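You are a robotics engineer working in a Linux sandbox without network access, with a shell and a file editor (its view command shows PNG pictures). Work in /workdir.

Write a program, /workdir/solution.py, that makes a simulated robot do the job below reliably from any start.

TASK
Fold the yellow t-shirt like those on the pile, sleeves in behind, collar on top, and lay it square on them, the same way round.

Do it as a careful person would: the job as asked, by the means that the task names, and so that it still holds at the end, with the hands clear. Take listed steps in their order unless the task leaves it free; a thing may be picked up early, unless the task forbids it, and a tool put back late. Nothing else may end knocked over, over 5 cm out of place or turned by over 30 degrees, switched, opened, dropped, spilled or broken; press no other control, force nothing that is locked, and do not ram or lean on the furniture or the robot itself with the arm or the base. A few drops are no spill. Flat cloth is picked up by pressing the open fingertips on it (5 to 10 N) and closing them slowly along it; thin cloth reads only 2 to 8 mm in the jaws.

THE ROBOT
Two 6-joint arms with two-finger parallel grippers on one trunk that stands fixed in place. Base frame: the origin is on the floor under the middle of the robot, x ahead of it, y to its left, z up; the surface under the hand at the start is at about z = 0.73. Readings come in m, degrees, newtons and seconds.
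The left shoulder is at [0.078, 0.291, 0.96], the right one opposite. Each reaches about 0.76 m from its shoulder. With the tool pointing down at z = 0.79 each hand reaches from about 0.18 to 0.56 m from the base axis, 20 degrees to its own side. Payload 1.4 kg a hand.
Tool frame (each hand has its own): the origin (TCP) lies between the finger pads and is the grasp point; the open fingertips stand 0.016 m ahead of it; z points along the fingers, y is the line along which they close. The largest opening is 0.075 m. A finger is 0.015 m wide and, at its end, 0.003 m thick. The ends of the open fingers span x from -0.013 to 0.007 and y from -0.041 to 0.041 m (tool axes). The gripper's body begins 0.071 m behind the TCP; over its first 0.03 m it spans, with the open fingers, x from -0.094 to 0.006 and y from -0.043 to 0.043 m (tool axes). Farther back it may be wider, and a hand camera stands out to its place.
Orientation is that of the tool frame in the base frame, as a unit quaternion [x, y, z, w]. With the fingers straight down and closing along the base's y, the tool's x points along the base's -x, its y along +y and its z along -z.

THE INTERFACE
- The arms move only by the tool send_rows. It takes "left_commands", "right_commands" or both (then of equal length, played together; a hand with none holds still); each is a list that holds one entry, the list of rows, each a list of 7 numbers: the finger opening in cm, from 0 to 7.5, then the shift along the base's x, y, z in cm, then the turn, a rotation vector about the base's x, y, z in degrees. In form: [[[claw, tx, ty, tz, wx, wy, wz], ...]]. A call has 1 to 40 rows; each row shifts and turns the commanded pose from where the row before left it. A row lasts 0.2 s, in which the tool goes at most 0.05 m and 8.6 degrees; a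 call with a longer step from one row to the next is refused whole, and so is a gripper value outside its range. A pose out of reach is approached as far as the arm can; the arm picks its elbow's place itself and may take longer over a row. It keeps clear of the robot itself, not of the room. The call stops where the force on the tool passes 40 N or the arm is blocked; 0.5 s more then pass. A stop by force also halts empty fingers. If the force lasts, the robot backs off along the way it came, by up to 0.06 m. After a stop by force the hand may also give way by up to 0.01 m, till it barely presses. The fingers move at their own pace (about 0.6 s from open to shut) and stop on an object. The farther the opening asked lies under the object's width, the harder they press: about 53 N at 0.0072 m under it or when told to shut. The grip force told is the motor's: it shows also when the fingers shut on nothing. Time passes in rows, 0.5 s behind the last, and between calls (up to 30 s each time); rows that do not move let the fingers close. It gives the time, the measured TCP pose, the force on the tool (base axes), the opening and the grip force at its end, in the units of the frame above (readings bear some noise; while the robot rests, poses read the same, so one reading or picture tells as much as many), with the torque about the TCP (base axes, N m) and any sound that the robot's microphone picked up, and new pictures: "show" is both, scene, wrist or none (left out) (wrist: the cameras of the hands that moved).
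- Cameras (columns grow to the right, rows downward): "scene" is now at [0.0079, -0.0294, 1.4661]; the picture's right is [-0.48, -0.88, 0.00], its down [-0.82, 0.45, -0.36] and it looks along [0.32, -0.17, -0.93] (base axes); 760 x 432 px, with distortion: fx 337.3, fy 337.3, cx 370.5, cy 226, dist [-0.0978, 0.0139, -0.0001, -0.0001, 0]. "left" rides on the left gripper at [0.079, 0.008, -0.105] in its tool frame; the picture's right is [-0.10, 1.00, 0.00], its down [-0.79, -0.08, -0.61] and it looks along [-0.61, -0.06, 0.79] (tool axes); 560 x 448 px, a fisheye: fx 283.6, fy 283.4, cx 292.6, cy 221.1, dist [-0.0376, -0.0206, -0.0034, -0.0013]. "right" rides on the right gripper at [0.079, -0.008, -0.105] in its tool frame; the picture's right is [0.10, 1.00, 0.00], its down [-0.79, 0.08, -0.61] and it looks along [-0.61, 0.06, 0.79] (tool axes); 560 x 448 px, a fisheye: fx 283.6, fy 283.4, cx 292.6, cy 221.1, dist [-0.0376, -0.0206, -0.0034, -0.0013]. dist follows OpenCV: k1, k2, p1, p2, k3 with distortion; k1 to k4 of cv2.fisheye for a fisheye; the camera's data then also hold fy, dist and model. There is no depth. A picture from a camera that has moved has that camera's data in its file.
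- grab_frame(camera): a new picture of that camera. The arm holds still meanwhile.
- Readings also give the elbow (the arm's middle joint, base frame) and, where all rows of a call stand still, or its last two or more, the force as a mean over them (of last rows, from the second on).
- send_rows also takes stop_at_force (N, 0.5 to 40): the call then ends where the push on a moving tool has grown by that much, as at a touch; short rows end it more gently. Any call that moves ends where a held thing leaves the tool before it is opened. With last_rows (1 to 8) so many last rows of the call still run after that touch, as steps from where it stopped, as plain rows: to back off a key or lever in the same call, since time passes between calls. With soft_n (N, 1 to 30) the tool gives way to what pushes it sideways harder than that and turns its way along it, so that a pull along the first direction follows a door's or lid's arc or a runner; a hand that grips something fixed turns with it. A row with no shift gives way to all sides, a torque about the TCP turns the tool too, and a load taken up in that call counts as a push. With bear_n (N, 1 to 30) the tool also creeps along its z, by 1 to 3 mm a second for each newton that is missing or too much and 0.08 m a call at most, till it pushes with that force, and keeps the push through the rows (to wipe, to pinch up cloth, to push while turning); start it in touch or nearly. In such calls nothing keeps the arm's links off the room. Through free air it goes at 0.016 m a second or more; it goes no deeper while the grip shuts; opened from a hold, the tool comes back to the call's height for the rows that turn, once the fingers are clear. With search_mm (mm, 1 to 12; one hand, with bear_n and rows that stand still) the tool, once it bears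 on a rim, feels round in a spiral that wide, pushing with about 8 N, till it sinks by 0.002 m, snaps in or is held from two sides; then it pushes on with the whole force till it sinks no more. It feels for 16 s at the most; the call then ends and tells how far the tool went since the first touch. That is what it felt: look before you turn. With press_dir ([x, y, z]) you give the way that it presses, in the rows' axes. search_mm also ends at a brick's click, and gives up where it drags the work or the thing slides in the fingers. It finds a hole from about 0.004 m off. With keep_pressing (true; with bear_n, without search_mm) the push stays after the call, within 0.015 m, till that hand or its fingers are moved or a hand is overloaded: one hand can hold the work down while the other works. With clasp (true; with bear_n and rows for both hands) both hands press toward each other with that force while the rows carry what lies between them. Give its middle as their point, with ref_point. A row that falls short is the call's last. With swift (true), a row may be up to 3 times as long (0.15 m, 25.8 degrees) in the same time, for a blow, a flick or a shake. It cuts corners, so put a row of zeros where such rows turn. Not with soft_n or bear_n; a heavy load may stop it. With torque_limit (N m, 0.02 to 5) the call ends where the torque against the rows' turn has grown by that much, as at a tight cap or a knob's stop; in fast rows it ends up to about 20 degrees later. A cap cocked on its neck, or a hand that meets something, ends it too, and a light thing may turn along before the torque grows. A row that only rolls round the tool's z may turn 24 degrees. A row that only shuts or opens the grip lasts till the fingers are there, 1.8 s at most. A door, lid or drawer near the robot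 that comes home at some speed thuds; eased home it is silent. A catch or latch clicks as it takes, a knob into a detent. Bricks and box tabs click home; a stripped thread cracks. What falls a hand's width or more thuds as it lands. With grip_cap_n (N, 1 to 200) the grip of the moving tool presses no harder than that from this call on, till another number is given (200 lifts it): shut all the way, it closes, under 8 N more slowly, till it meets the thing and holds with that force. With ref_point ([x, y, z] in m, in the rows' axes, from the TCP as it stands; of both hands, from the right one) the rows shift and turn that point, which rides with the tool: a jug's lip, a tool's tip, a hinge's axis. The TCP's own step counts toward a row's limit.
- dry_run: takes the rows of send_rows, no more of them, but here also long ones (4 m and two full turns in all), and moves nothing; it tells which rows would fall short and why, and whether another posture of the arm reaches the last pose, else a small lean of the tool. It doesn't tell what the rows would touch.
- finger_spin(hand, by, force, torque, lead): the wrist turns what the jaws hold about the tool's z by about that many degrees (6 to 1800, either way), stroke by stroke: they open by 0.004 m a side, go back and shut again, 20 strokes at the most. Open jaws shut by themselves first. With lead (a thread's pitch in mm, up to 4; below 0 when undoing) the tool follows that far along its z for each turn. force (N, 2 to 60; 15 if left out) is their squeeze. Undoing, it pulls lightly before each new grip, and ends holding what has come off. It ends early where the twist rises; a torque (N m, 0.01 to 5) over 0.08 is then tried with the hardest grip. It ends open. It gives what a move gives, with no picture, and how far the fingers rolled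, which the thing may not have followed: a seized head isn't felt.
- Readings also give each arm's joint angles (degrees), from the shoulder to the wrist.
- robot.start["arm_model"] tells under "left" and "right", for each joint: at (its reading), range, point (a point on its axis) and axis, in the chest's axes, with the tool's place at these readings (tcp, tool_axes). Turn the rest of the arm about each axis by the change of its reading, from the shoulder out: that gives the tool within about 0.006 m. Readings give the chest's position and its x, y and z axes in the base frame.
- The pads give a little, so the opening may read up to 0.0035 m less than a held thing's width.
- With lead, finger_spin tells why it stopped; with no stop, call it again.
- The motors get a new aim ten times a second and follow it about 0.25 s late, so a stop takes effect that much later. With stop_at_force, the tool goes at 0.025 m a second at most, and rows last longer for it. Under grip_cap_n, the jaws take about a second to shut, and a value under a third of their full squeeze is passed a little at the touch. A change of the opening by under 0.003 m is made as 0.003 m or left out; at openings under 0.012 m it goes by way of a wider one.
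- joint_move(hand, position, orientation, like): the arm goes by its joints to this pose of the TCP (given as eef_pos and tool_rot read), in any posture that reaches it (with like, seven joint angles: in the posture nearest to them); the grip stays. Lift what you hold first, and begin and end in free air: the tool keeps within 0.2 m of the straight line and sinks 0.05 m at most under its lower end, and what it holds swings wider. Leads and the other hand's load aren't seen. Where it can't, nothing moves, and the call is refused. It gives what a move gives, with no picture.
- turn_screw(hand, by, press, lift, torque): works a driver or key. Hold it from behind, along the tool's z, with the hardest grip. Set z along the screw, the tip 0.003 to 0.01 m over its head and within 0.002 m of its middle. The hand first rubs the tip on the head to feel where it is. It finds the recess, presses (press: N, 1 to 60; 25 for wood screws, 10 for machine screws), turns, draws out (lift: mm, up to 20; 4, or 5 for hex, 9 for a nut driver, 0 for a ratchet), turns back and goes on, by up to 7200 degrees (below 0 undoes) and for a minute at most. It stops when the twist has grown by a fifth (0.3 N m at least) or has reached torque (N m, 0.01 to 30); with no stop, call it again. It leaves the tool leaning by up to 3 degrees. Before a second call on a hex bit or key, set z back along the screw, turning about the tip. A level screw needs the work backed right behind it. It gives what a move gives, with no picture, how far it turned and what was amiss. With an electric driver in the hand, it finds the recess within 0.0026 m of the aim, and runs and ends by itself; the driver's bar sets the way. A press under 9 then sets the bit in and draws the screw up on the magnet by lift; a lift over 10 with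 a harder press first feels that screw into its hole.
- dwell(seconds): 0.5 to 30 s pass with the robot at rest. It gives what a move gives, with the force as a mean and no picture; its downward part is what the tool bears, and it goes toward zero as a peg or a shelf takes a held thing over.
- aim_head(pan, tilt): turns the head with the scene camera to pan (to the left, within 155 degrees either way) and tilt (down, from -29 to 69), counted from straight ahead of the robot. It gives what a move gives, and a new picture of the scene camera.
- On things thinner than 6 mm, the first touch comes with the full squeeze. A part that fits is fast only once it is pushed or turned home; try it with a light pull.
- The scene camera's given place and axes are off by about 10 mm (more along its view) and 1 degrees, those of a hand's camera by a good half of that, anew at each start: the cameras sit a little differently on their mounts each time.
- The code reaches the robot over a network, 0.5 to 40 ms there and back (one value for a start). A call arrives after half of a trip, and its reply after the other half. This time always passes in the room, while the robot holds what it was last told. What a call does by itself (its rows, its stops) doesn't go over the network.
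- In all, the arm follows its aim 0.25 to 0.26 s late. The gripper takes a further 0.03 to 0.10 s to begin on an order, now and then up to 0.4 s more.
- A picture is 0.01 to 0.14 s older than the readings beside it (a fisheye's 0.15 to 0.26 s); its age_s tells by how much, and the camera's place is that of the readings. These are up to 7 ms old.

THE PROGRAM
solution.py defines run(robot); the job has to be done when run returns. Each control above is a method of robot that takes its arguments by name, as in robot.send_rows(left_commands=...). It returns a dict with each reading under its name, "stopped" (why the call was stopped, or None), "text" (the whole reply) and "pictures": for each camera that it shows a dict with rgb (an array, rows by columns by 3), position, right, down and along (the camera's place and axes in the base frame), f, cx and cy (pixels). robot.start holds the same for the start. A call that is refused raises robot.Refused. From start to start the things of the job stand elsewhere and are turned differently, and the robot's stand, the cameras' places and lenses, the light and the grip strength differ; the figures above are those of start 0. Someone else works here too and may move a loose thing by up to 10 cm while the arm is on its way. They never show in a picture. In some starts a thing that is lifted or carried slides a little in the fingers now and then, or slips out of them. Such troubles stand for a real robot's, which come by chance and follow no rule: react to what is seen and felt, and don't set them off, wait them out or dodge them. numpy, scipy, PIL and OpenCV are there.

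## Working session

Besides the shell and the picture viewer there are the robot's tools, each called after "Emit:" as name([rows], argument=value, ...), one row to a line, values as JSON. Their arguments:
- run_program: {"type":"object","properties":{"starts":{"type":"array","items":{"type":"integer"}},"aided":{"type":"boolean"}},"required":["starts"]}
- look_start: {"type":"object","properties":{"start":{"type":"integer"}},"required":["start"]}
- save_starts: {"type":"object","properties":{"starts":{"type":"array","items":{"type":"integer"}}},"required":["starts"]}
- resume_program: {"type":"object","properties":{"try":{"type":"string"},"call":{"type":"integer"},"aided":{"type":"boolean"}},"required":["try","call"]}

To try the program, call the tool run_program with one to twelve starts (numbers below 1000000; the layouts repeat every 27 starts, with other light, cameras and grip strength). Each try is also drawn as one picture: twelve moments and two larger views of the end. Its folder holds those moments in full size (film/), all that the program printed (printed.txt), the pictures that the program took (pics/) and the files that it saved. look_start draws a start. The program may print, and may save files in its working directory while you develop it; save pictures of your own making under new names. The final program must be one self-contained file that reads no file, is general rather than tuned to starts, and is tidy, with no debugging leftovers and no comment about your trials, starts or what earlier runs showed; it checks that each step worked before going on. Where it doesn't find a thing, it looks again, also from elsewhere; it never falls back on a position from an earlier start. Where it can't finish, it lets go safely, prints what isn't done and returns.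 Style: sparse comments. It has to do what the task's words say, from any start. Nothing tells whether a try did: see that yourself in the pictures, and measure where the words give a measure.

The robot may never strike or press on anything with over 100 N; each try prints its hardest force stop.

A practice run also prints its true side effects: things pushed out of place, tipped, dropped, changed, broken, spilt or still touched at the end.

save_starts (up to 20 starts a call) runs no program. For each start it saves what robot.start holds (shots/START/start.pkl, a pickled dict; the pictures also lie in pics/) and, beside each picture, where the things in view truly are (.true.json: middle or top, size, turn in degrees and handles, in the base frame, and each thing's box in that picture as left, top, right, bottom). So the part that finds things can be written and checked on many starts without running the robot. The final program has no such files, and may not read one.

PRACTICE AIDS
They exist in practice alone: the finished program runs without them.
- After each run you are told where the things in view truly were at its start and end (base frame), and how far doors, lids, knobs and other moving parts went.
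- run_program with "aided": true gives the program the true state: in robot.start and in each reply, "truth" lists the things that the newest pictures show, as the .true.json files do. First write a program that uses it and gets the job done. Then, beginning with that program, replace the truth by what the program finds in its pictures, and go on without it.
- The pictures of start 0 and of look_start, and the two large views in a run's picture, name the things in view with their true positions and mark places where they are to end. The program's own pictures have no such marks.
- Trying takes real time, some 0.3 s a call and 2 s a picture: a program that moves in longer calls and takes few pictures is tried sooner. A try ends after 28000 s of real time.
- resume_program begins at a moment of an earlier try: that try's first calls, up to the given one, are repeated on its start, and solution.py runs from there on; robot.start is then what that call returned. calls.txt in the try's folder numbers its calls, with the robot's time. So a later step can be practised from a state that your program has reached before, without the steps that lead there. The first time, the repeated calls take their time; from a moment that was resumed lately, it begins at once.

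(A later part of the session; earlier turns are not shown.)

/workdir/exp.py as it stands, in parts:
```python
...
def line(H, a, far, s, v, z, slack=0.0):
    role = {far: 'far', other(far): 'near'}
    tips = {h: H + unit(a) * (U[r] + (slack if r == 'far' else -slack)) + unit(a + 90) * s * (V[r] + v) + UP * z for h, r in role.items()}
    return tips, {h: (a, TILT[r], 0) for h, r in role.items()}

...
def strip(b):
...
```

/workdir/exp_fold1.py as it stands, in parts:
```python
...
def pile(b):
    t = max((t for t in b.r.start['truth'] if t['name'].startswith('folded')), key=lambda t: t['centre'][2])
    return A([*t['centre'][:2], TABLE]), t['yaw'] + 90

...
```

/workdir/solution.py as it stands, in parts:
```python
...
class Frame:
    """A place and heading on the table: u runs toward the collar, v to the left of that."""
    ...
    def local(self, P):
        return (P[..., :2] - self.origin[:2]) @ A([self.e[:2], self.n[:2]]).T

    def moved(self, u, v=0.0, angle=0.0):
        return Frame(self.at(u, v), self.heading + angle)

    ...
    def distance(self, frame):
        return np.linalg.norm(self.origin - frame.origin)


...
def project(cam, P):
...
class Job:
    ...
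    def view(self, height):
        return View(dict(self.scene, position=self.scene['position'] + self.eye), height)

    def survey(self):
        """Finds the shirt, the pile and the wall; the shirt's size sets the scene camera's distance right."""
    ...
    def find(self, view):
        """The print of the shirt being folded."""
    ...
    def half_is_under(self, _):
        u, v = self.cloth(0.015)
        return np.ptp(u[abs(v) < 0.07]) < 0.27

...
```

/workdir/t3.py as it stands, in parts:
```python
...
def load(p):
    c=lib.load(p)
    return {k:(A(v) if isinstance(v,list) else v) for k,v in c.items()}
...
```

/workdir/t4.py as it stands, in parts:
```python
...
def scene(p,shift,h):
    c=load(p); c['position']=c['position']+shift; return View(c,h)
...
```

Emit:
run_program(starts=[300,301,302,303,304,305,306,307,308,309,310,311])

```text
start 300: the program ran to its end; ended at 128 s after 46 calls; force stops 0; side effects: none; picture: runs/048_start300/film.png
truly, at the start (base frame, m): yellow t-shirt middle [0.403, -0.061, 0.732], its own corners (two of the hem, then the upper outer ends) [[0.194, 0.084, 0.732], [0.202, -0.217, 0.732], [0.51, -0.288, 0.733], [0.497, 0.172, 0.733]], the middle of its top edge [0.583, -0.056, 0.732], 100% lying open; folded yellow t-shirt middle [0.376, 0.347, 0.76], turned -85.0 degrees; folded yellow t-shirt middle [0.37, 0.352, 0.74], turned -88.0 degrees; checked towel middle [0.256, -0.441, 0.752], its own corners [[0.225, -0.335, 0.731], [0.184, -0.404, 0.731], [0.321, -0.559, 0.731], [0.336, -0.385, 0.737]], 22% lying open; teal tray middle [0.522, -0.46, 0.742], turned -90.0 degrees
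truly, at the end (base frame, m): yellow t-shirt middle [0.368, 0.34, 0.784], its own corners (two of the hem, then the upper outer ends) [[0.437, 0.398, 0.775], [0.436, 0.303, 0.776], [0.418, 0.371, 0.78], [0.415, 0.325, 0.778]], the middle of its top edge [0.469, 0.351, 0.772], 29% lying open; folded yellow t-shirt middle [0.376, 0.347, 0.76], turned -85.0 degrees; folded yellow t-shirt middle [0.37, 0.352, 0.74], turned -88.0 degrees; checked towel middle [0.256, -0.441, 0.752], its own corners [[0.225, -0.335, 0.731], [0.184, -0.404, 0.731], [0.321, -0.559, 0.731], [0.336, -0.385, 0.737]], 22% lying open; teal tray middle [0.522, -0.46, 0.742], turned -90.0 degrees

start 301: the program ran to its end; ended at 124 s after 46 calls; force stops 0; side effects: none; picture: runs/048_start301/film.png
truly, at the start (base frame, m): yellow t-shirt middle [0.401, -0.084, 0.732], its own corners (two of the hem, then the upper outer ends) [[0.202, 0.074, 0.732], [0.19, -0.227, 0.732], [0.493, -0.318, 0.733], [0.51, 0.142, 0.733]], the middle of its top edge [0.581, -0.091, 0.732], 100% lying open; folded yellow t-shirt middle [0.351, 0.29, 0.76], turned -82.0 degrees; folded yellow t-shirt middle [0.344, 0.297, 0.74], turned -85.0 degrees; checked towel middle [0.256, -0.541, 0.752], its own corners [[0.225, -0.435, 0.731], [0.184, -0.504, 0.731], [0.321, -0.659, 0.731], [0.336, -0.485, 0.737]], 22% lying open
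truly, at the end (base frame, m): yellow t-shirt middle [0.344, 0.287, 0.785], its own corners (two of the hem, then the upper outer ends) [[0.421, 0.313, 0.775], [0.423, 0.263, 0.775], [0.38, 0.326, 0.785], [0.399, 0.262, 0.783]], the middle of its top edge [0.44, 0.303, 0.772], 27% lying open; folded yellow t-shirt middle [0.351, 0.29, 0.76], turned -82.0 degrees; folded yellow t-shirt middle [0.344, 0.297, 0.74], turned -85.0 degrees; checked towel middle [0.256, -0.541, 0.752], its own corners [[0.225, -0.435, 0.731], [0.184, -0.504, 0.731], [0.321, -0.659, 0.731], [0.336, -0.485, 0.737]], 22% lying open
truly, parts that move: door lever turns from 0 (shut) to 40 (open) degrees: -0 at the start, -0 to -0 on the way, -0 at the end; second window handle turns from 0 (shut) to 90 (open) degrees: 0 at the start, 0 to 0 on the way, 0 at the end

start 302: the program ran to its end; ended at 120 s after 46 calls; force stops 0; side effects: none; picture: runs/048_start302/film.png
truly, at the start (base frame, m): yellow t-shirt middle [0.382, -0.122, 0.732], its own corners (two of the hem, then the upper outer ends) [[0.17, 0.019, 0.732], [0.184, -0.282, 0.732], [0.493, -0.347, 0.733], [0.472, 0.113, 0.733]], the middle of its top edge [0.562, -0.114, 0.732], 100% lying open; folded yellow t-shirt middle [0.356, 0.284, 0.76], turned -103.0 degrees; folded yellow t-shirt middle [0.349, 0.289, 0.74], turned -106.0 degrees; checked towel middle [0.306, -0.541, 0.752], its own corners [[0.275, -0.435, 0.731], [0.234, -0.504, 0.731], [0.371, -0.659, 0.731], [0.386, -0.485, 0.737]], 22% lying open
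truly, at the end (base frame, m): yellow t-shirt middle [0.349, 0.291, 0.784], its own corners (two of the hem, then the upper outer ends) [[0.424, 0.32, 0.777], [0.418, 0.253, 0.778], [0.417, 0.293, 0.777], [0.395, 0.311, 0.794]], the middle of its top edge [0.45, 0.265, 0.772], 29% lying open; folded yellow t-shirt middle [0.356, 0.284, 0.76], turned -103.0 degrees; folded yellow t-shirt middle [0.349, 0.289, 0.74], turned -106.0 degrees; checked towel middle [0.306, -0.541, 0.752], its own corners [[0.275, -0.435, 0.731], [0.234, -0.504, 0.731], [0.371, -0.659, 0.731], [0.386, -0.485, 0.737]], 22% lying open
truly, parts that move: door lever turns from 0 (shut) to 40 (open) degrees: -0 at the start, -0 to -0 on the way, -0 at the end

start 303: the program ran to its end; ended at 151 s after 52 calls; force stops 0; side effects: none; picture: runs/048_start303/film.png
truly, at the start (base frame, m): yellow t-shirt middle [0.382, 0.021, 0.732], its own corners (two of the hem, then the upper outer ends) [[0.18, 0.176, 0.732], [0.173, -0.125, 0.733], [0.477, -0.212, 0.733], [0.488, 0.249, 0.733]], the middle of its top edge [0.562, 0.017, 0.732], 100% lying open; checked towel middle [0.256, -0.391, 0.752], its own corners [[0.225, -0.285, 0.731], [0.184, -0.354, 0.731], [0.321, -0.509, 0.731], [0.336, -0.335, 0.737]], 22% lying open; folded yellow t-shirt middle [0.408, 0.45, 0.76], turned -84.0 degrees; folded yellow t-shirt middle [0.402, 0.456, 0.74], turned -87.0 degrees; teal tray middle [0.522, -0.41, 0.742], turned -90.0 degrees
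truly, at the end (base frame, m): yellow t-shirt middle [0.407, 0.448, 0.784], its own corners (two of the hem, then the upper outer ends) [[0.482, 0.465, 0.777], [0.481, 0.428, 0.778], [0.456, 0.49, 0.781], [0.439, 0.423, 0.783]], the middle of its top edge [0.51, 0.449, 0.772], 27% lying open; folded yellow t-shirt middle [0.415, 0.437, 0.76], turned -89.0 degrees; checked towel middle [0.256, -0.391, 0.752], its own corners [[0.225, -0.285, 0.731], [0.184, -0.354, 0.731], [0.321, -0.509, 0.731], [0.336, -0.335, 0.737]], 22% lying open; folded yellow t-shirt middle [0.41, 0.438, 0.74], turned -90.0 degrees; teal tray middle [0.522, -0.41, 0.742], turned -90.0 degrees

start 304: the program ran to its end; ended at 129 s after 46 calls; force stops 0; side effects: none; picture: runs/048_start304/film.png
truly, at the start (base frame, m): yellow t-shirt middle [0.492, -0.072, 0.732], its own corners (two of the hem, then the upper outer ends) [[0.271, 0.054, 0.732], [0.306, -0.245, 0.732], [0.619, -0.289, 0.733], [0.565, 0.169, 0.733]], the middle of its top edge [0.671, -0.051, 0.732], 100% lying open; checked towel middle [0.356, -0.492, 0.752], its own corners [[0.325, -0.385, 0.731], [0.284, -0.454, 0.731], [0.421, -0.609, 0.731], [0.436, -0.435, 0.737]], 22% lying open; folded yellow t-shirt middle [0.512, 0.317, 0.76], turned -104.0 degrees; folded yellow t-shirt middle [0.505, 0.323, 0.74], turned -107.0 degrees
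truly, at the end (base frame, m): yellow t-shirt middle [0.503, 0.313, 0.784], its own corners (two of the hem, then the upper outer ends) [[0.577, 0.337, 0.778], [0.547, 0.26, 0.776], [0.556, 0.338, 0.784], [0.558, 0.268, 0.774]], the middle of its top edge [0.602, 0.283, 0.772], 29% lying open; checked towel middle [0.356, -0.492, 0.752], its own corners [[0.325, -0.385, 0.731], [0.284, -0.454, 0.731], [0.421, -0.609, 0.731], [0.436, -0.435, 0.737]], 22% lying open; folded yellow t-shirt middle [0.512, 0.316, 0.76], turned -104.0 degrees; folded yellow t-shirt middle [0.505, 0.323, 0.74], turned -107.0 degrees
truly, parts that move: door lever turns from 0 (shut) to 40 (open) degrees: -0 at the start, -0 to -0 on the way, -0 at the end

start 305: the program ran to its end; ended at 144 s after 52 calls; force stops 0; side effects: none; picture: runs/048_start305/film.png
truly, at the start (base frame, m): yellow t-shirt middle [0.425, 0.026, 0.732], its own corners (two of the hem, then the upper outer ends) [[0.216, 0.171, 0.732], [0.224, -0.13, 0.732], [0.532, -0.201, 0.733], [0.519, 0.259, 0.733]], the middle of its top edge [0.605, 0.031, 0.732], 100% lying open; folded yellow t-shirt middle [0.388, 0.383, 0.76], turned -67.0 degrees; folded yellow t-shirt middle [0.38, 0.389, 0.74], turned -70.0 degrees; checked towel middle [0.256, -0.441, 0.752], its own corners [[0.225, -0.335, 0.731], [0.184, -0.404, 0.731], [0.321, -0.559, 0.731], [0.336, -0.385, 0.737]], 22% lying open
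truly, at the end (base frame, m): yellow t-shirt middle [0.388, 0.348, 0.784], its own corners (two of the hem, then the upper outer ends) [[0.44, 0.405, 0.775], [0.462, 0.321, 0.78], [0.43, 0.344, 0.787], [0.417, 0.364, 0.777]], the middle of its top edge [0.491, 0.381, 0.772], 29% lying open; folded yellow t-shirt middle [0.399, 0.359, 0.76], turned -70.0 degrees; folded yellow t-shirt middle [0.392, 0.364, 0.74], turned -73.0 degrees; checked towel middle [0.256, -0.441, 0.752], its own corners [[0.225, -0.335, 0.731], [0.184, -0.404, 0.731], [0.321, -0.559, 0.731], [0.336, -0.385, 0.737]], 22% lying open; teal tray middle [0.522, -0.46, 0.742], turned -90.0 degrees
truly, parts that move: second window handle turns from 0 (shut) to 90 (open) degrees: 0 at the start, 0 to 0 on the way, 0 at the end

start 306: the program ran to its end; ended at 139 s after 49 calls; force stops 0; side effects: none; picture: runs/048_start306/film.png
truly, at the start (base frame, m): yellow t-shirt middle [0.455, -0.098, 0.732], its own corners (two of the hem, then the upper outer ends) [[0.229, 0.019, 0.732], [0.275, -0.279, 0.732], [0.59, -0.31, 0.733], [0.519, 0.145, 0.733]], the middle of its top edge [0.633, -0.071, 0.732], 100% lying open; checked towel middle [0.306, -0.541, 0.752], its own corners [[0.275, -0.435, 0.731], [0.234, -0.504, 0.731], [0.371, -0.659, 0.731], [0.386, -0.485, 0.737]], 22% lying open; folded yellow t-shirt middle [0.529, 0.25, 0.76], turned -74.0 degrees; folded yellow t-shirt middle [0.521, 0.256, 0.74], turned -77.0 degrees
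truly, at the end (base frame, m): yellow t-shirt middle [0.531, 0.218, 0.783], its own corners (two of the hem, then the upper outer ends) [[0.611, 0.274, 0.775], [0.596, 0.163, 0.779], [0.607, 0.198, 0.776], [0.578, 0.199, 0.776]], the middle of its top edge [0.628, 0.264, 0.772], 31% lying open; checked towel middle [0.306, -0.541, 0.752], its own corners [[0.275, -0.435, 0.731], [0.234, -0.504, 0.731], [0.371, -0.659, 0.731], [0.386, -0.485, 0.737]], 22% lying open; folded yellow t-shirt middle [0.535, 0.221, 0.76], turned -84.0 degrees; folded yellow t-shirt middle [0.529, 0.227, 0.74], turned -86.0 degrees
truly, parts that move: door lever turns from 0 (shut) to 40 (open) degrees: -0 at the start, -0 to -0 on the way, -0 at the end

start 307: the program ran to its end; ended at 158 s after 52 calls; force stops 0; side effects: none; picture: runs/048_start307/film.png
truly, at the start (base frame, m): yellow t-shirt middle [0.411, -0.02, 0.732], its own corners (two of the hem, then the upper outer ends) [[0.209, 0.135, 0.732], [0.202, -0.166, 0.732], [0.506, -0.253, 0.733], [0.517, 0.208, 0.733]], the middle of its top edge [0.591, -0.024, 0.732], 100% lying open; folded yellow t-shirt middle [0.394, 0.407, 0.76], turned -96.0 degrees; folded yellow t-shirt middle [0.388, 0.412, 0.74], turned -99.0 degrees; checked towel middle [0.256, -0.441, 0.752], its own corners [[0.225, -0.335, 0.731], [0.184, -0.404, 0.731], [0.321, -0.559, 0.731], [0.336, -0.385, 0.737]], 22% lying open; teal tray middle [0.522, -0.46, 0.742], turned -90.0 degrees
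truly, at the end (base frame, m): yellow t-shirt middle [0.385, 0.391, 0.784], its own corners (two of the hem, then the upper outer ends) [[0.454, 0.431, 0.776], [0.442, 0.362, 0.778], [0.417, 0.388, 0.775], [0.451, 0.396, 0.779]], the middle of its top edge [0.485, 0.357, 0.773], 30% lying open; folded yellow t-shirt middle [0.389, 0.378, 0.76], turned -103.0 degrees; checked towel middle [0.256, -0.441, 0.752], its own corners [[0.225, -0.335, 0.731], [0.184, -0.404, 0.731], [0.321, -0.559, 0.731], [0.336, -0.385, 0.737]], 22% lying open; folded yellow t-shirt middle [0.381, 0.382, 0.74], turned -106.0 degrees; teal tray middle [0.522, -0.46, 0.742], turned -90.0 degrees
truly, parts that move: second window handle turns from 0 (shut) to 90 (open) degrees: 0 at the start, 0 to 0 on the way, 0 at the end

start 308: the program ran to its end; ended at 120 s after 46 calls; force stops 0; side effects: none; picture: runs/048_start308/film.png
truly, at the start (base frame, m): yellow t-shirt middle [0.382, -0.053, 0.732], its own corners (two of the hem, then the upper outer ends) [[0.171, 0.089, 0.732], [0.183, -0.212, 0.732], [0.492, -0.279, 0.733], [0.473, 0.181, 0.733]], the middle of its top edge [0.562, -0.045, 0.732], 100% lying open; folded yellow t-shirt middle [0.422, 0.313, 0.76], turned -75.0 degrees; folded yellow t-shirt middle [0.415, 0.32, 0.74], turned -77.0 degrees; checked towel middle [0.306, -0.491, 0.752], its own corners [[0.275, -0.385, 0.731], [0.234, -0.454, 0.731], [0.371, -0.609, 0.731], [0.386, -0.435, 0.737]], 22% lying open; teal tray middle [0.572, -0.51, 0.742], turned -90.0 degrees
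truly, at the end (base frame, m): yellow t-shirt middle [0.41, 0.309, 0.784], its own corners (two of the hem, then the upper outer ends) [[0.474, 0.365, 0.778], [0.488, 0.298, 0.777], [0.458, 0.358, 0.785], [0.436, 0.322, 0.788]], the middle of its top edge [0.505, 0.332, 0.772], 28% lying open; folded yellow t-shirt middle [0.422, 0.313, 0.76], turned -75.0 degrees; folded yellow t-shirt middle [0.415, 0.32, 0.74], turned -77.0 degrees; checked towel middle [0.306, -0.491, 0.752], its own corners [[0.275, -0.385, 0.731], [0.234, -0.454, 0.731], [0.371, -0.609, 0.731], [0.386, -0.435, 0.737]], 22% lying open

start 309: the program ran to its end; ended at 193 s after 62 calls; force stops 0; side effects: none; picture: runs/048_start309/film.png
truly, at the start (base frame, m): yellow t-shirt middle [0.406, 0.053, 0.732], its own corners (two of the hem, then the upper outer ends) [[0.195, 0.195, 0.732], [0.208, -0.106, 0.732], [0.517, -0.173, 0.733], [0.497, 0.287, 0.733]], the middle of its top edge [0.586, 0.061, 0.732], 100% lying open; folded yellow t-shirt middle [0.414, 0.509, 0.76], turned -110.0 degrees; checked towel middle [0.256, -0.341, 0.752], its own corners [[0.225, -0.235, 0.731], [0.184, -0.304, 0.731], [0.321, -0.459, 0.731], [0.336, -0.285, 0.737]], 22% lying open; folded yellow t-shirt middle [0.406, 0.515, 0.74], turned -113.0 degrees
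truly, at the end (base frame, m): yellow t-shirt middle [0.397, 0.477, 0.783], its own corners (two of the hem, then the upper outer ends) [[0.491, 0.489, 0.775], [0.457, 0.423, 0.777], [0.461, 0.472, 0.777], [0.439, 0.439, 0.783]], the middle of its top edge [0.493, 0.462, 0.773], 29% lying open; checked towel middle [0.256, -0.341, 0.752], its own corners [[0.225, -0.235, 0.731], [0.184, -0.304, 0.731], [0.321, -0.459, 0.731], [0.336, -0.285, 0.737]], 22% lying open; folded yellow t-shirt middle [0.405, 0.477, 0.76], turned -105.0 degrees; folded yellow t-shirt middle [0.397, 0.479, 0.74], turned -107.0 degrees; teal tray middle [0.522, -0.36, 0.742], turned -90.0 degrees

start 310: the program ran to its end; ended at 138 s after 49 calls; force stops 0; side effects: none; picture: runs/048_start310/film.png
truly, at the start (base frame, m): yellow t-shirt middle [0.381, -0.046, 0.732], its own corners (two of the hem, then the upper outer ends) [[0.178, 0.107, 0.732], [0.174, -0.194, 0.733], [0.479, -0.278, 0.733], [0.485, 0.183, 0.733]], the middle of its top edge [0.561, -0.048, 0.732], 100% lying open; folded yellow t-shirt middle [0.394, 0.434, 0.76], turned -121.0 degrees; folded yellow t-shirt middle [0.385, 0.444, 0.74], turned -124.0 degrees; checked towel middle [0.306, -0.441, 0.752], its own corners [[0.275, -0.335, 0.731], [0.234, -0.404, 0.731], [0.371, -0.559, 0.731], [0.386, -0.385, 0.737]], 22% lying open
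truly, at the end (base frame, m): yellow t-shirt middle [0.37, 0.411, 0.785], its own corners (two of the hem, then the upper outer ends) [[0.453, 0.416, 0.778], [0.387, 0.359, 0.778], [0.448, 0.386, 0.777], [0.419, 0.369, 0.772]], the middle of its top edge [0.45, 0.339, 0.772], 30% lying open; checked towel middle [0.306, -0.441, 0.752], its own corners [[0.275, -0.335, 0.731], [0.234, -0.404, 0.731], [0.371, -0.559, 0.731], [0.386, -0.385, 0.737]], 22% lying open; folded yellow t-shirt middle [0.376, 0.407, 0.76], turned -123.0 degrees; folded yellow t-shirt middle [0.367, 0.418, 0.74], turned -126.0 degrees; teal tray middle [0.572, -0.46, 0.742], turned -90.0 degrees

start 311: the program ran to its end; ended at 125 s after 46 calls; force stops 0; side effects: none; picture: runs/048_start311/film.png
truly, at the start (base frame, m): yellow t-shirt middle [0.385, -0.056, 0.732], its own corners (two of the hem, then the upper outer ends) [[0.176, 0.089, 0.732], [0.184, -0.212, 0.732], [0.492, -0.284, 0.733], [0.48, 0.177, 0.733]], the middle of its top edge [0.565, -0.051, 0.732], 100% lying open; folded yellow t-shirt middle [0.381, 0.391, 0.76], turned -115.0 degrees; folded yellow t-shirt middle [0.373, 0.398, 0.74], turned -118.0 degrees; checked towel middle [0.306, -0.441, 0.752], its own corners [[0.275, -0.335, 0.731], [0.234, -0.404, 0.731], [0.371, -0.559, 0.731], [0.386, -0.385, 0.737]], 22% lying open
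truly, at the end (base frame, m): yellow t-shirt middle [0.379, 0.394, 0.785], its own corners (two of the hem, then the upper outer ends) [[0.468, 0.391, 0.778], [0.434, 0.33, 0.777], [0.41, 0.38, 0.786], [0.416, 0.4, 0.791]], the middle of its top edge [0.469, 0.365, 0.774], 27% lying open; folded yellow t-shirt middle [0.381, 0.391, 0.76], turned -115.0 degrees; folded yellow t-shirt middle [0.373, 0.397, 0.74], turned -118.0 degrees; checked towel middle [0.306, -0.441, 0.752], its own corners [[0.275, -0.335, 0.731], [0.234, -0.404, 0.731], [0.371, -0.559, 0.731], [0.386, -0.385, 0.737]], 22% lying open; teal tray middle [0.572, -0.46, 0.742], turned -90.0 degrees
```

```bash
cd /workdir && cp solution.py final_048.py && cp -r src src_048 && cat runs/048_*/printed.txt; cat > T048.txt <<'E'
300 0.368 0.34 0.469 0.351 0.376 0.347 -85 0.37 0.352 -88 0.376 0.347 -85
301 0.344 0.287 0.44 0.303 0.351 0.29 -82 0.344 0.297 -85 0.351 0.29 -82
302 0.349 0.291 0.45 0.265 0.356 0.284 -103 0.349 0.289 -106 0.356 0.284 -103
303 0.407 0.448 0.51 0.449 0.415 0.437 -89 0.41 0.438 -90 0.408 0.45 -84
304 0.503 0.313 0.602 0.283 0.512 0.316 -104 0.505 0.323 -107 0.512 0.317 -104
305 0.388 0.348 0.491 0.381 0.399 0.359 -70 0.392 0.364 -73 0.388 0.383 -67
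306 0.531 0.218 0.628 0.264 0.535 0.221 -84 0.529 0.227 -86 0.529 0.25 -74
307 0.385 0.391 0.485 0.357 0.389 0.378 -103 0.381 0.382 -106 0.394 0.407 -96
308 0.41 0.309 0.505 0.332 0.422 0.313 -75 0.415 0.32 -77 0.422 0.313 -75
309 0.397 0.477 0.493 0.462 0.405 0.477 -105 0.397 0.479 -107 0.414 0.509 -110
310 0.37 0.411 0.45 0.339 0.376 0.407 -123 0.367 0.418 -126 0.394 0.434 -121
311 0.379 0.394 0.469 0.365 0.381 0.391 -115 0.373 0.397 -118 0.381 0.391 -115
E
cat > fin.py <<'E'
import sys,glob,json,pickle,numpy as np,cv2,lib
from PIL import Image,ImageDraw
import solution as So
run=sys.argv[1]; rows=[l.split() for l in open(f'T{run}.txt') if l.strip()]
def cam(p):
    c=json.load(open(p[:-4]+'.json')); c={k:np.array(v) if isinstance(v,list) else v for k,v in c.items()}; c['rgb']=np.array(Image.open(p).convert('RGB')); return c
def norm(a):
    a=a.astype(float); return np.clip((a/np.percentile(a,98))**0.9*235,0,255).astype('u1')
n=300; w=0.15; W=Image.new('RGB',(6*n,4*n))
def top(c,F,z):
    g=(np.arange(n)+0.5)/n*2*w-w; U,V=np.meshgrid(-g,-g,indexing='ij'); P=F.origin+U[...,None]*F.e+V[...,None]*F.n; P[...,2]=z
    px=So.project(c,P).astype('f4'); return cv2.remap(np.ascontiguousarray(c['rgb']),px[...,0],px[...,1],cv2.INTER_CUBIC)
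for i,r in enumerate(rows):
    s=r[0]; x=np.array(r[1:],float); F=So.Frame(x[4:6],x[6]+90); H=So.Frame(x[10:12],x[12]+90); Lo=So.Frame(x[7:9],x[9]+90)
    c,nk=F.local(x[0:2])*1000,F.local(x[2:4])*1000
    print(s,'centre %4.0f %4.0f  neck %4.0f %4.0f  axis %4.0f deg | vs lower %4.0f %4.0f | pile moved %3.0f mm %3.0f deg'%(*c,*nk,np.degrees(np.arctan2(nk[1]-c[1],nk[0]-c[0])),*(Lo.local(x[0:2])*1000),F.distance(H)*1000,F.heading-H.heading))
    P=sorted(glob.glob(f'runs/{run}_start{s}/pics/*_scene.png'))
    class R: start=pickle.load(open('shots/0/start.pkl','rb'))
    j=So.Job(R); j.scene=cam(P[2]); j.survey()
    # picture after the half fold: first with a short garment
    half=None
    for p in P[3:]:
        j.scene=cam(p)
        try:
            if j.half_is_under(0): half=p; break
        except Exception: pass
    if half:
        c2=cam(half); c2['position']=c2['position']+j.eye
        W.paste(Image.fromarray(norm(top(c2,j.mark.moved(0.005),0.742))),(i%3*2*n,i//3*n))
    c2=cam(P[-1]); c2['position']=c2['position']+j.eye
    # set the picture on the true frame by the pile's print at the start
    j.scene=cam(P[2]); j.survey(); off=j.room.pile.origin-H.origin
    im=Image.fromarray(norm(top(c2,So.Frame(F.origin+off,F.heading),0.785))); D=ImageDraw.Draw(im); k=n/(2*w)
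    for m,col in ((0,'red'),(0.025,'blue')): D.rectangle([n/2-(0.09+m)*k,n/2-(0.1+m)*k,n/2+(0.09+m)*k,n/2+(0.1+m)*k],outline=col)
    D.text((3,3),s,fill='red'); W.paste(im,(i%3*2*n+n,i//3*n))
W.save('v/a.png')
E
python3 fin.py 048
```

```text
300 centre   -9   -6  neck   93   -4  axis    1 deg | vs lower   -2  -12 | pile moved   0 mm   0 deg
301 centre   -7   -2  neck   90    0  axis    1 deg | vs lower   -1  -10 | pile moved   0 mm   0 deg
302 centre   -8    5  neck   96    3  axis   -1 deg | vs lower   -1    2 | pile moved   0 mm   0 deg
303 centre   -8   11  neck   95   10  axis   -0 deg | vs lower   -3   10 | pile moved  15 mm  -5 deg
304 centre   -8   -5  neck   95  -10  axis   -3 deg | vs lower    1  -10 | pile moved   1 mm   0 deg
305 centre  -14   -7  neck   94  -11  axis   -2 deg | vs lower   -9  -14 | pile moved  26 mm  -3 deg
306 centre   -4   -3  neck   97   33  axis   19 deg | vs lower    1   -9 | pile moved  30 mm -10 deg
307 centre   -7   12  neck   98    1  axis   -6 deg | vs lower    1   10 | pile moved  29 mm  -7 deg
308 centre  -13   -1  neck   85   -3  axis   -1 deg | vs lower   -7  -10 | pile moved   0 mm   0 deg
309 centre   -8   -2  neck   89    8  axis    6 deg | vs lower    1   -2 | pile moved  33 mm   5 deg
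310 centre   -7    0  neck   99  -17  axis   -9 deg | vs lower    7   -4 | pile moved  32 mm  -2 deg
311 centre   -3    2  neck   91   14  axis    7 deg | vs lower    7    0 | pile moved   0 mm   0 deg
```

View /workdir/v/a.png

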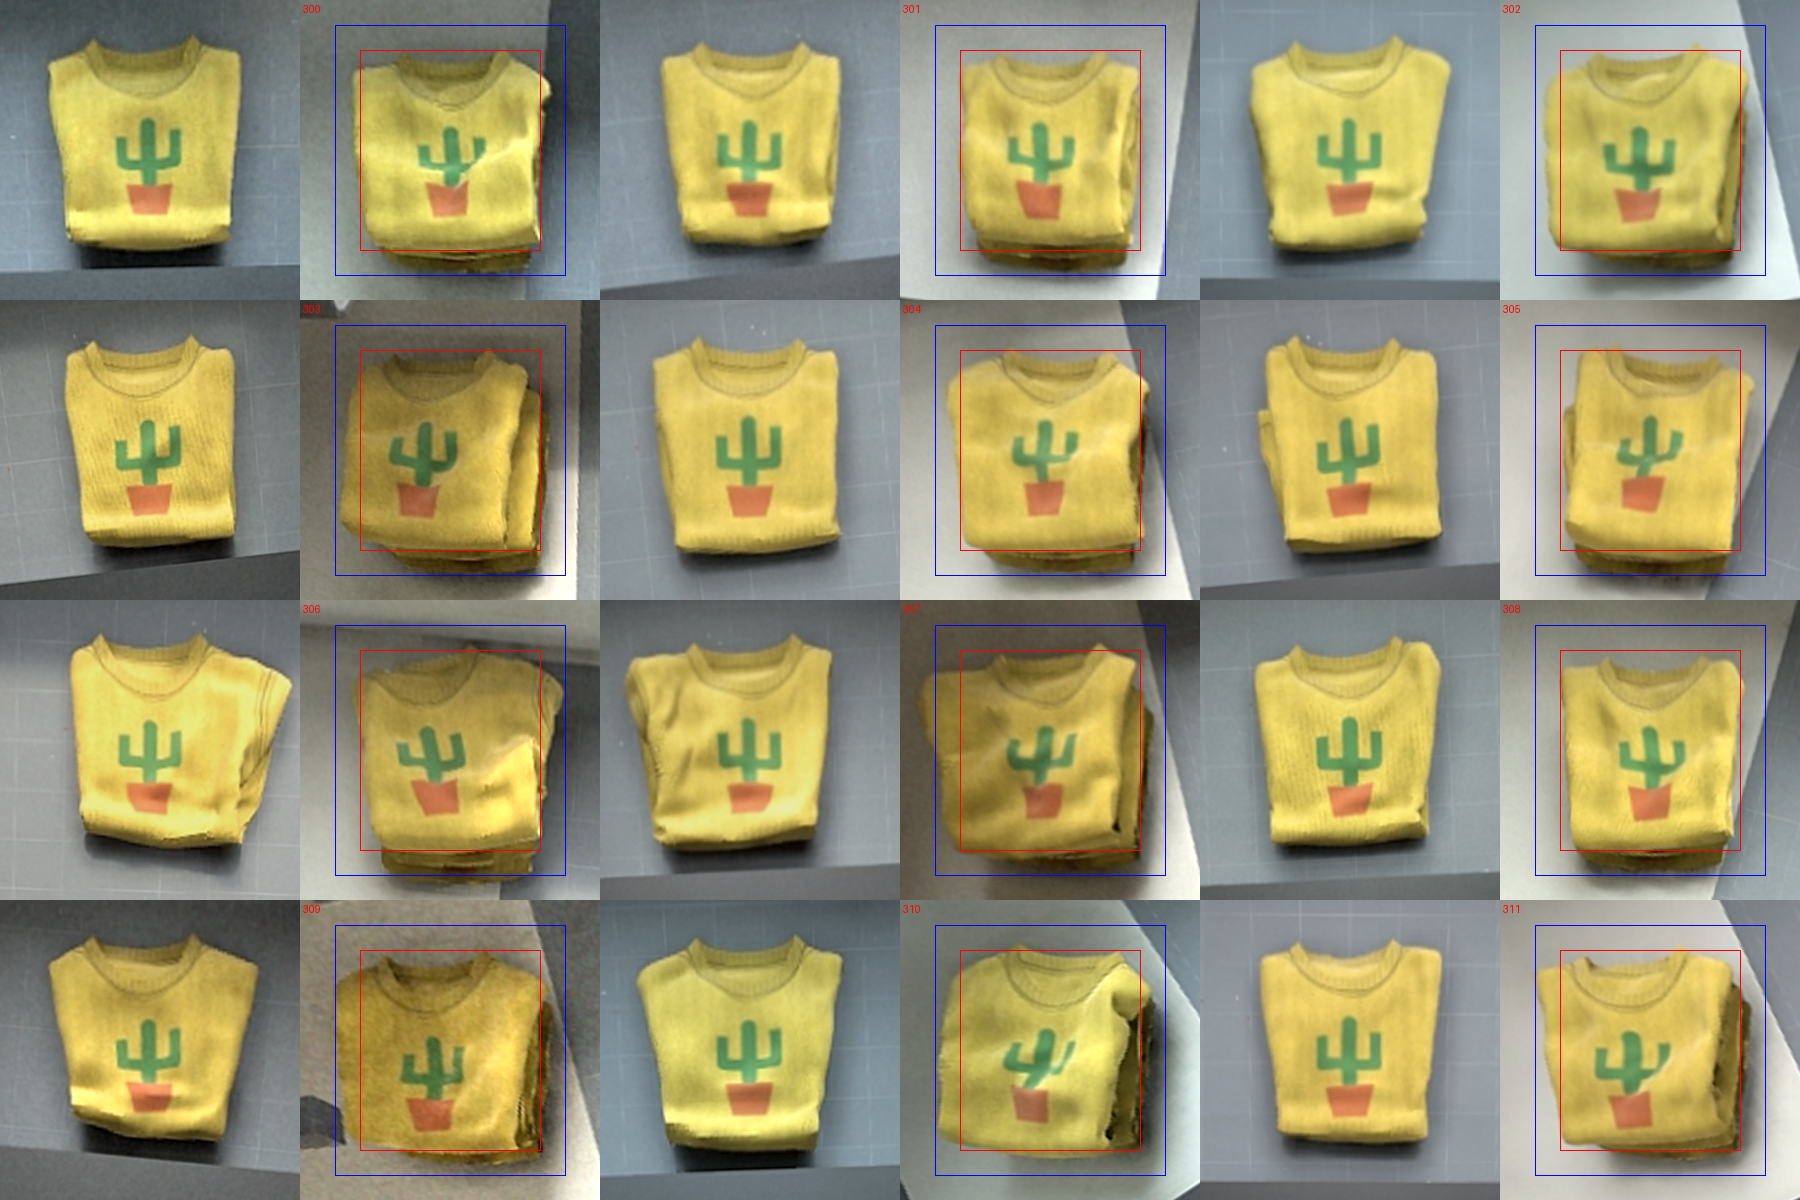

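```bash
cd /workdir && cat > st.py <<'E'
import sys,glob,json,pickle,numpy as np,cv2,lib
from PIL import Image,ImageDraw
import solution as So
def cam(p):
    c=json.load(open(p[:-4]+'.json')); c={k:np.array(v) if isinstance(v,list) else v for k,v in c.items()}; c['rgb']=np.array(Image.open(p).convert('RGB')); return c
def norm(a):
    a=a.astype(float); return np.clip((a/np.percentile(a,98))**0.9*235,0,255).astype('u1')
def top(c,F,z,U=(-0.29,0.15),Vv=(-0.17,0.17),res=0.0011):
    U,V=np.meshgrid(np.arange(U[1],U[0],-res),np.arange(Vv[1],Vv[0],-res),indexing='ij'); P=F.origin+U[...,None]*F.e+V[...,None]*F.n; P[...,2]=z
    px=So.project(c,P).astype('f4'); return cv2.remap(np.ascontiguousarray(c['rgb']),px[...,0],px[...,1],cv2.INTER_CUBIC)
if __name__=='__main__':
  S=sys.argv[1].split(','); W=Image.new('RGB',(310*6,400*((len(S)+1)//2)))
  for i,r in enumerate(S):
    run,s=r.split('_'); P=sorted(glob.glob(f'runs/0{run}_start{s}/pics/*_scene.png'))
    class R: start=pickle.load(open('shots/0/start.pkl','rb'))
    j=So.Job(R); j.scene=cam(P[2]); j.survey()
    for k,p in enumerate(P[3:6]):
        j.scene=cam(p); m=j.find(j.view(0.008)); c=dict(j.scene,position=j.scene['position']+j.eye)
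        im=Image.fromarray(norm(top(c,m,0.738))); D=ImageDraw.Draw(im); D.text((3,3),r+' '+p[-13:-10],fill='red')
        for v in (-0.09,0.09): D.line([(0.17-v)/0.0011,0,(0.17-v)/0.0011,400],fill='red')
        W.paste(im,((i%2*3+k)*310,i//2*400))
  W.save('v/a.png')
E
python3 st.py 48_306,48_307,48_309,48_301,47_118,46_108; sed -n 1,40p fl2.py
```

```text
import sys,glob,json,re,numpy as np,solution as S
from pk import cam
R=[]
for run in sys.argv[1].split(','):
  for d in sorted(glob.glob(f'runs/{run}_start*')):
    L=open(d+'/log.txt').read()
    if '#half' not in L: continue
    P=sorted(glob.glob(d+'/p*look_fold_side_scene.json'))[-1:]+sorted(glob.glob(d+'/p*look_fold_half_scene.json'))[-1:]; o=[]
    for p,z in zip(P,(0.008,0.012)):
        q=cam(p); t=[t for t in q['truth'] if t['name']=='yellow t-shirt'][0]; V=S.View(q,z)
        m=min(V.prints(),key=S.Frame(t['centre'],0).distance); k=V.garment(m); u,v=m.local(S.GRID[k]).T
        o+=[v[u>0.04].max(),-v[u>0.04].min(),v[abs(u+0.04)<0.01].max(),-v[abs(u+0.04)<0.01].min()]
    o=np.array(o)*1000; first=int(re.findall(r'#side (\S+)',L)[0]); hf=re.findall(r'#half (.*)',L)[-1]
    g=re.findall(r'lift .*g ([\d.]+)/(\d+) .*g ([\d.]+)/(\d+)',L[L.index('#half'):])[0]
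    sp=re.findall(r'#side .* n(\S+) f(\S+)',L)
    R.append([first,*o]); print(d[5:].ljust(13),'%2d'%first,'strip sh %3d %3d mid %3d %3d | half sh %3d %3d mid %3d %3d'%tuple(o),'| flare %3d %3d'%(o[4]-o[6],o[5]-o[7]),hf,'%s/%s %s/%s'%g,[s[1] for s in sp[-2:]])
R=np.array(R)
for f in (1,-1): print(f,R[R[:,0]==f,1:].mean(0).round(),R[R[:,0]==f,1:].std(0).round())
```

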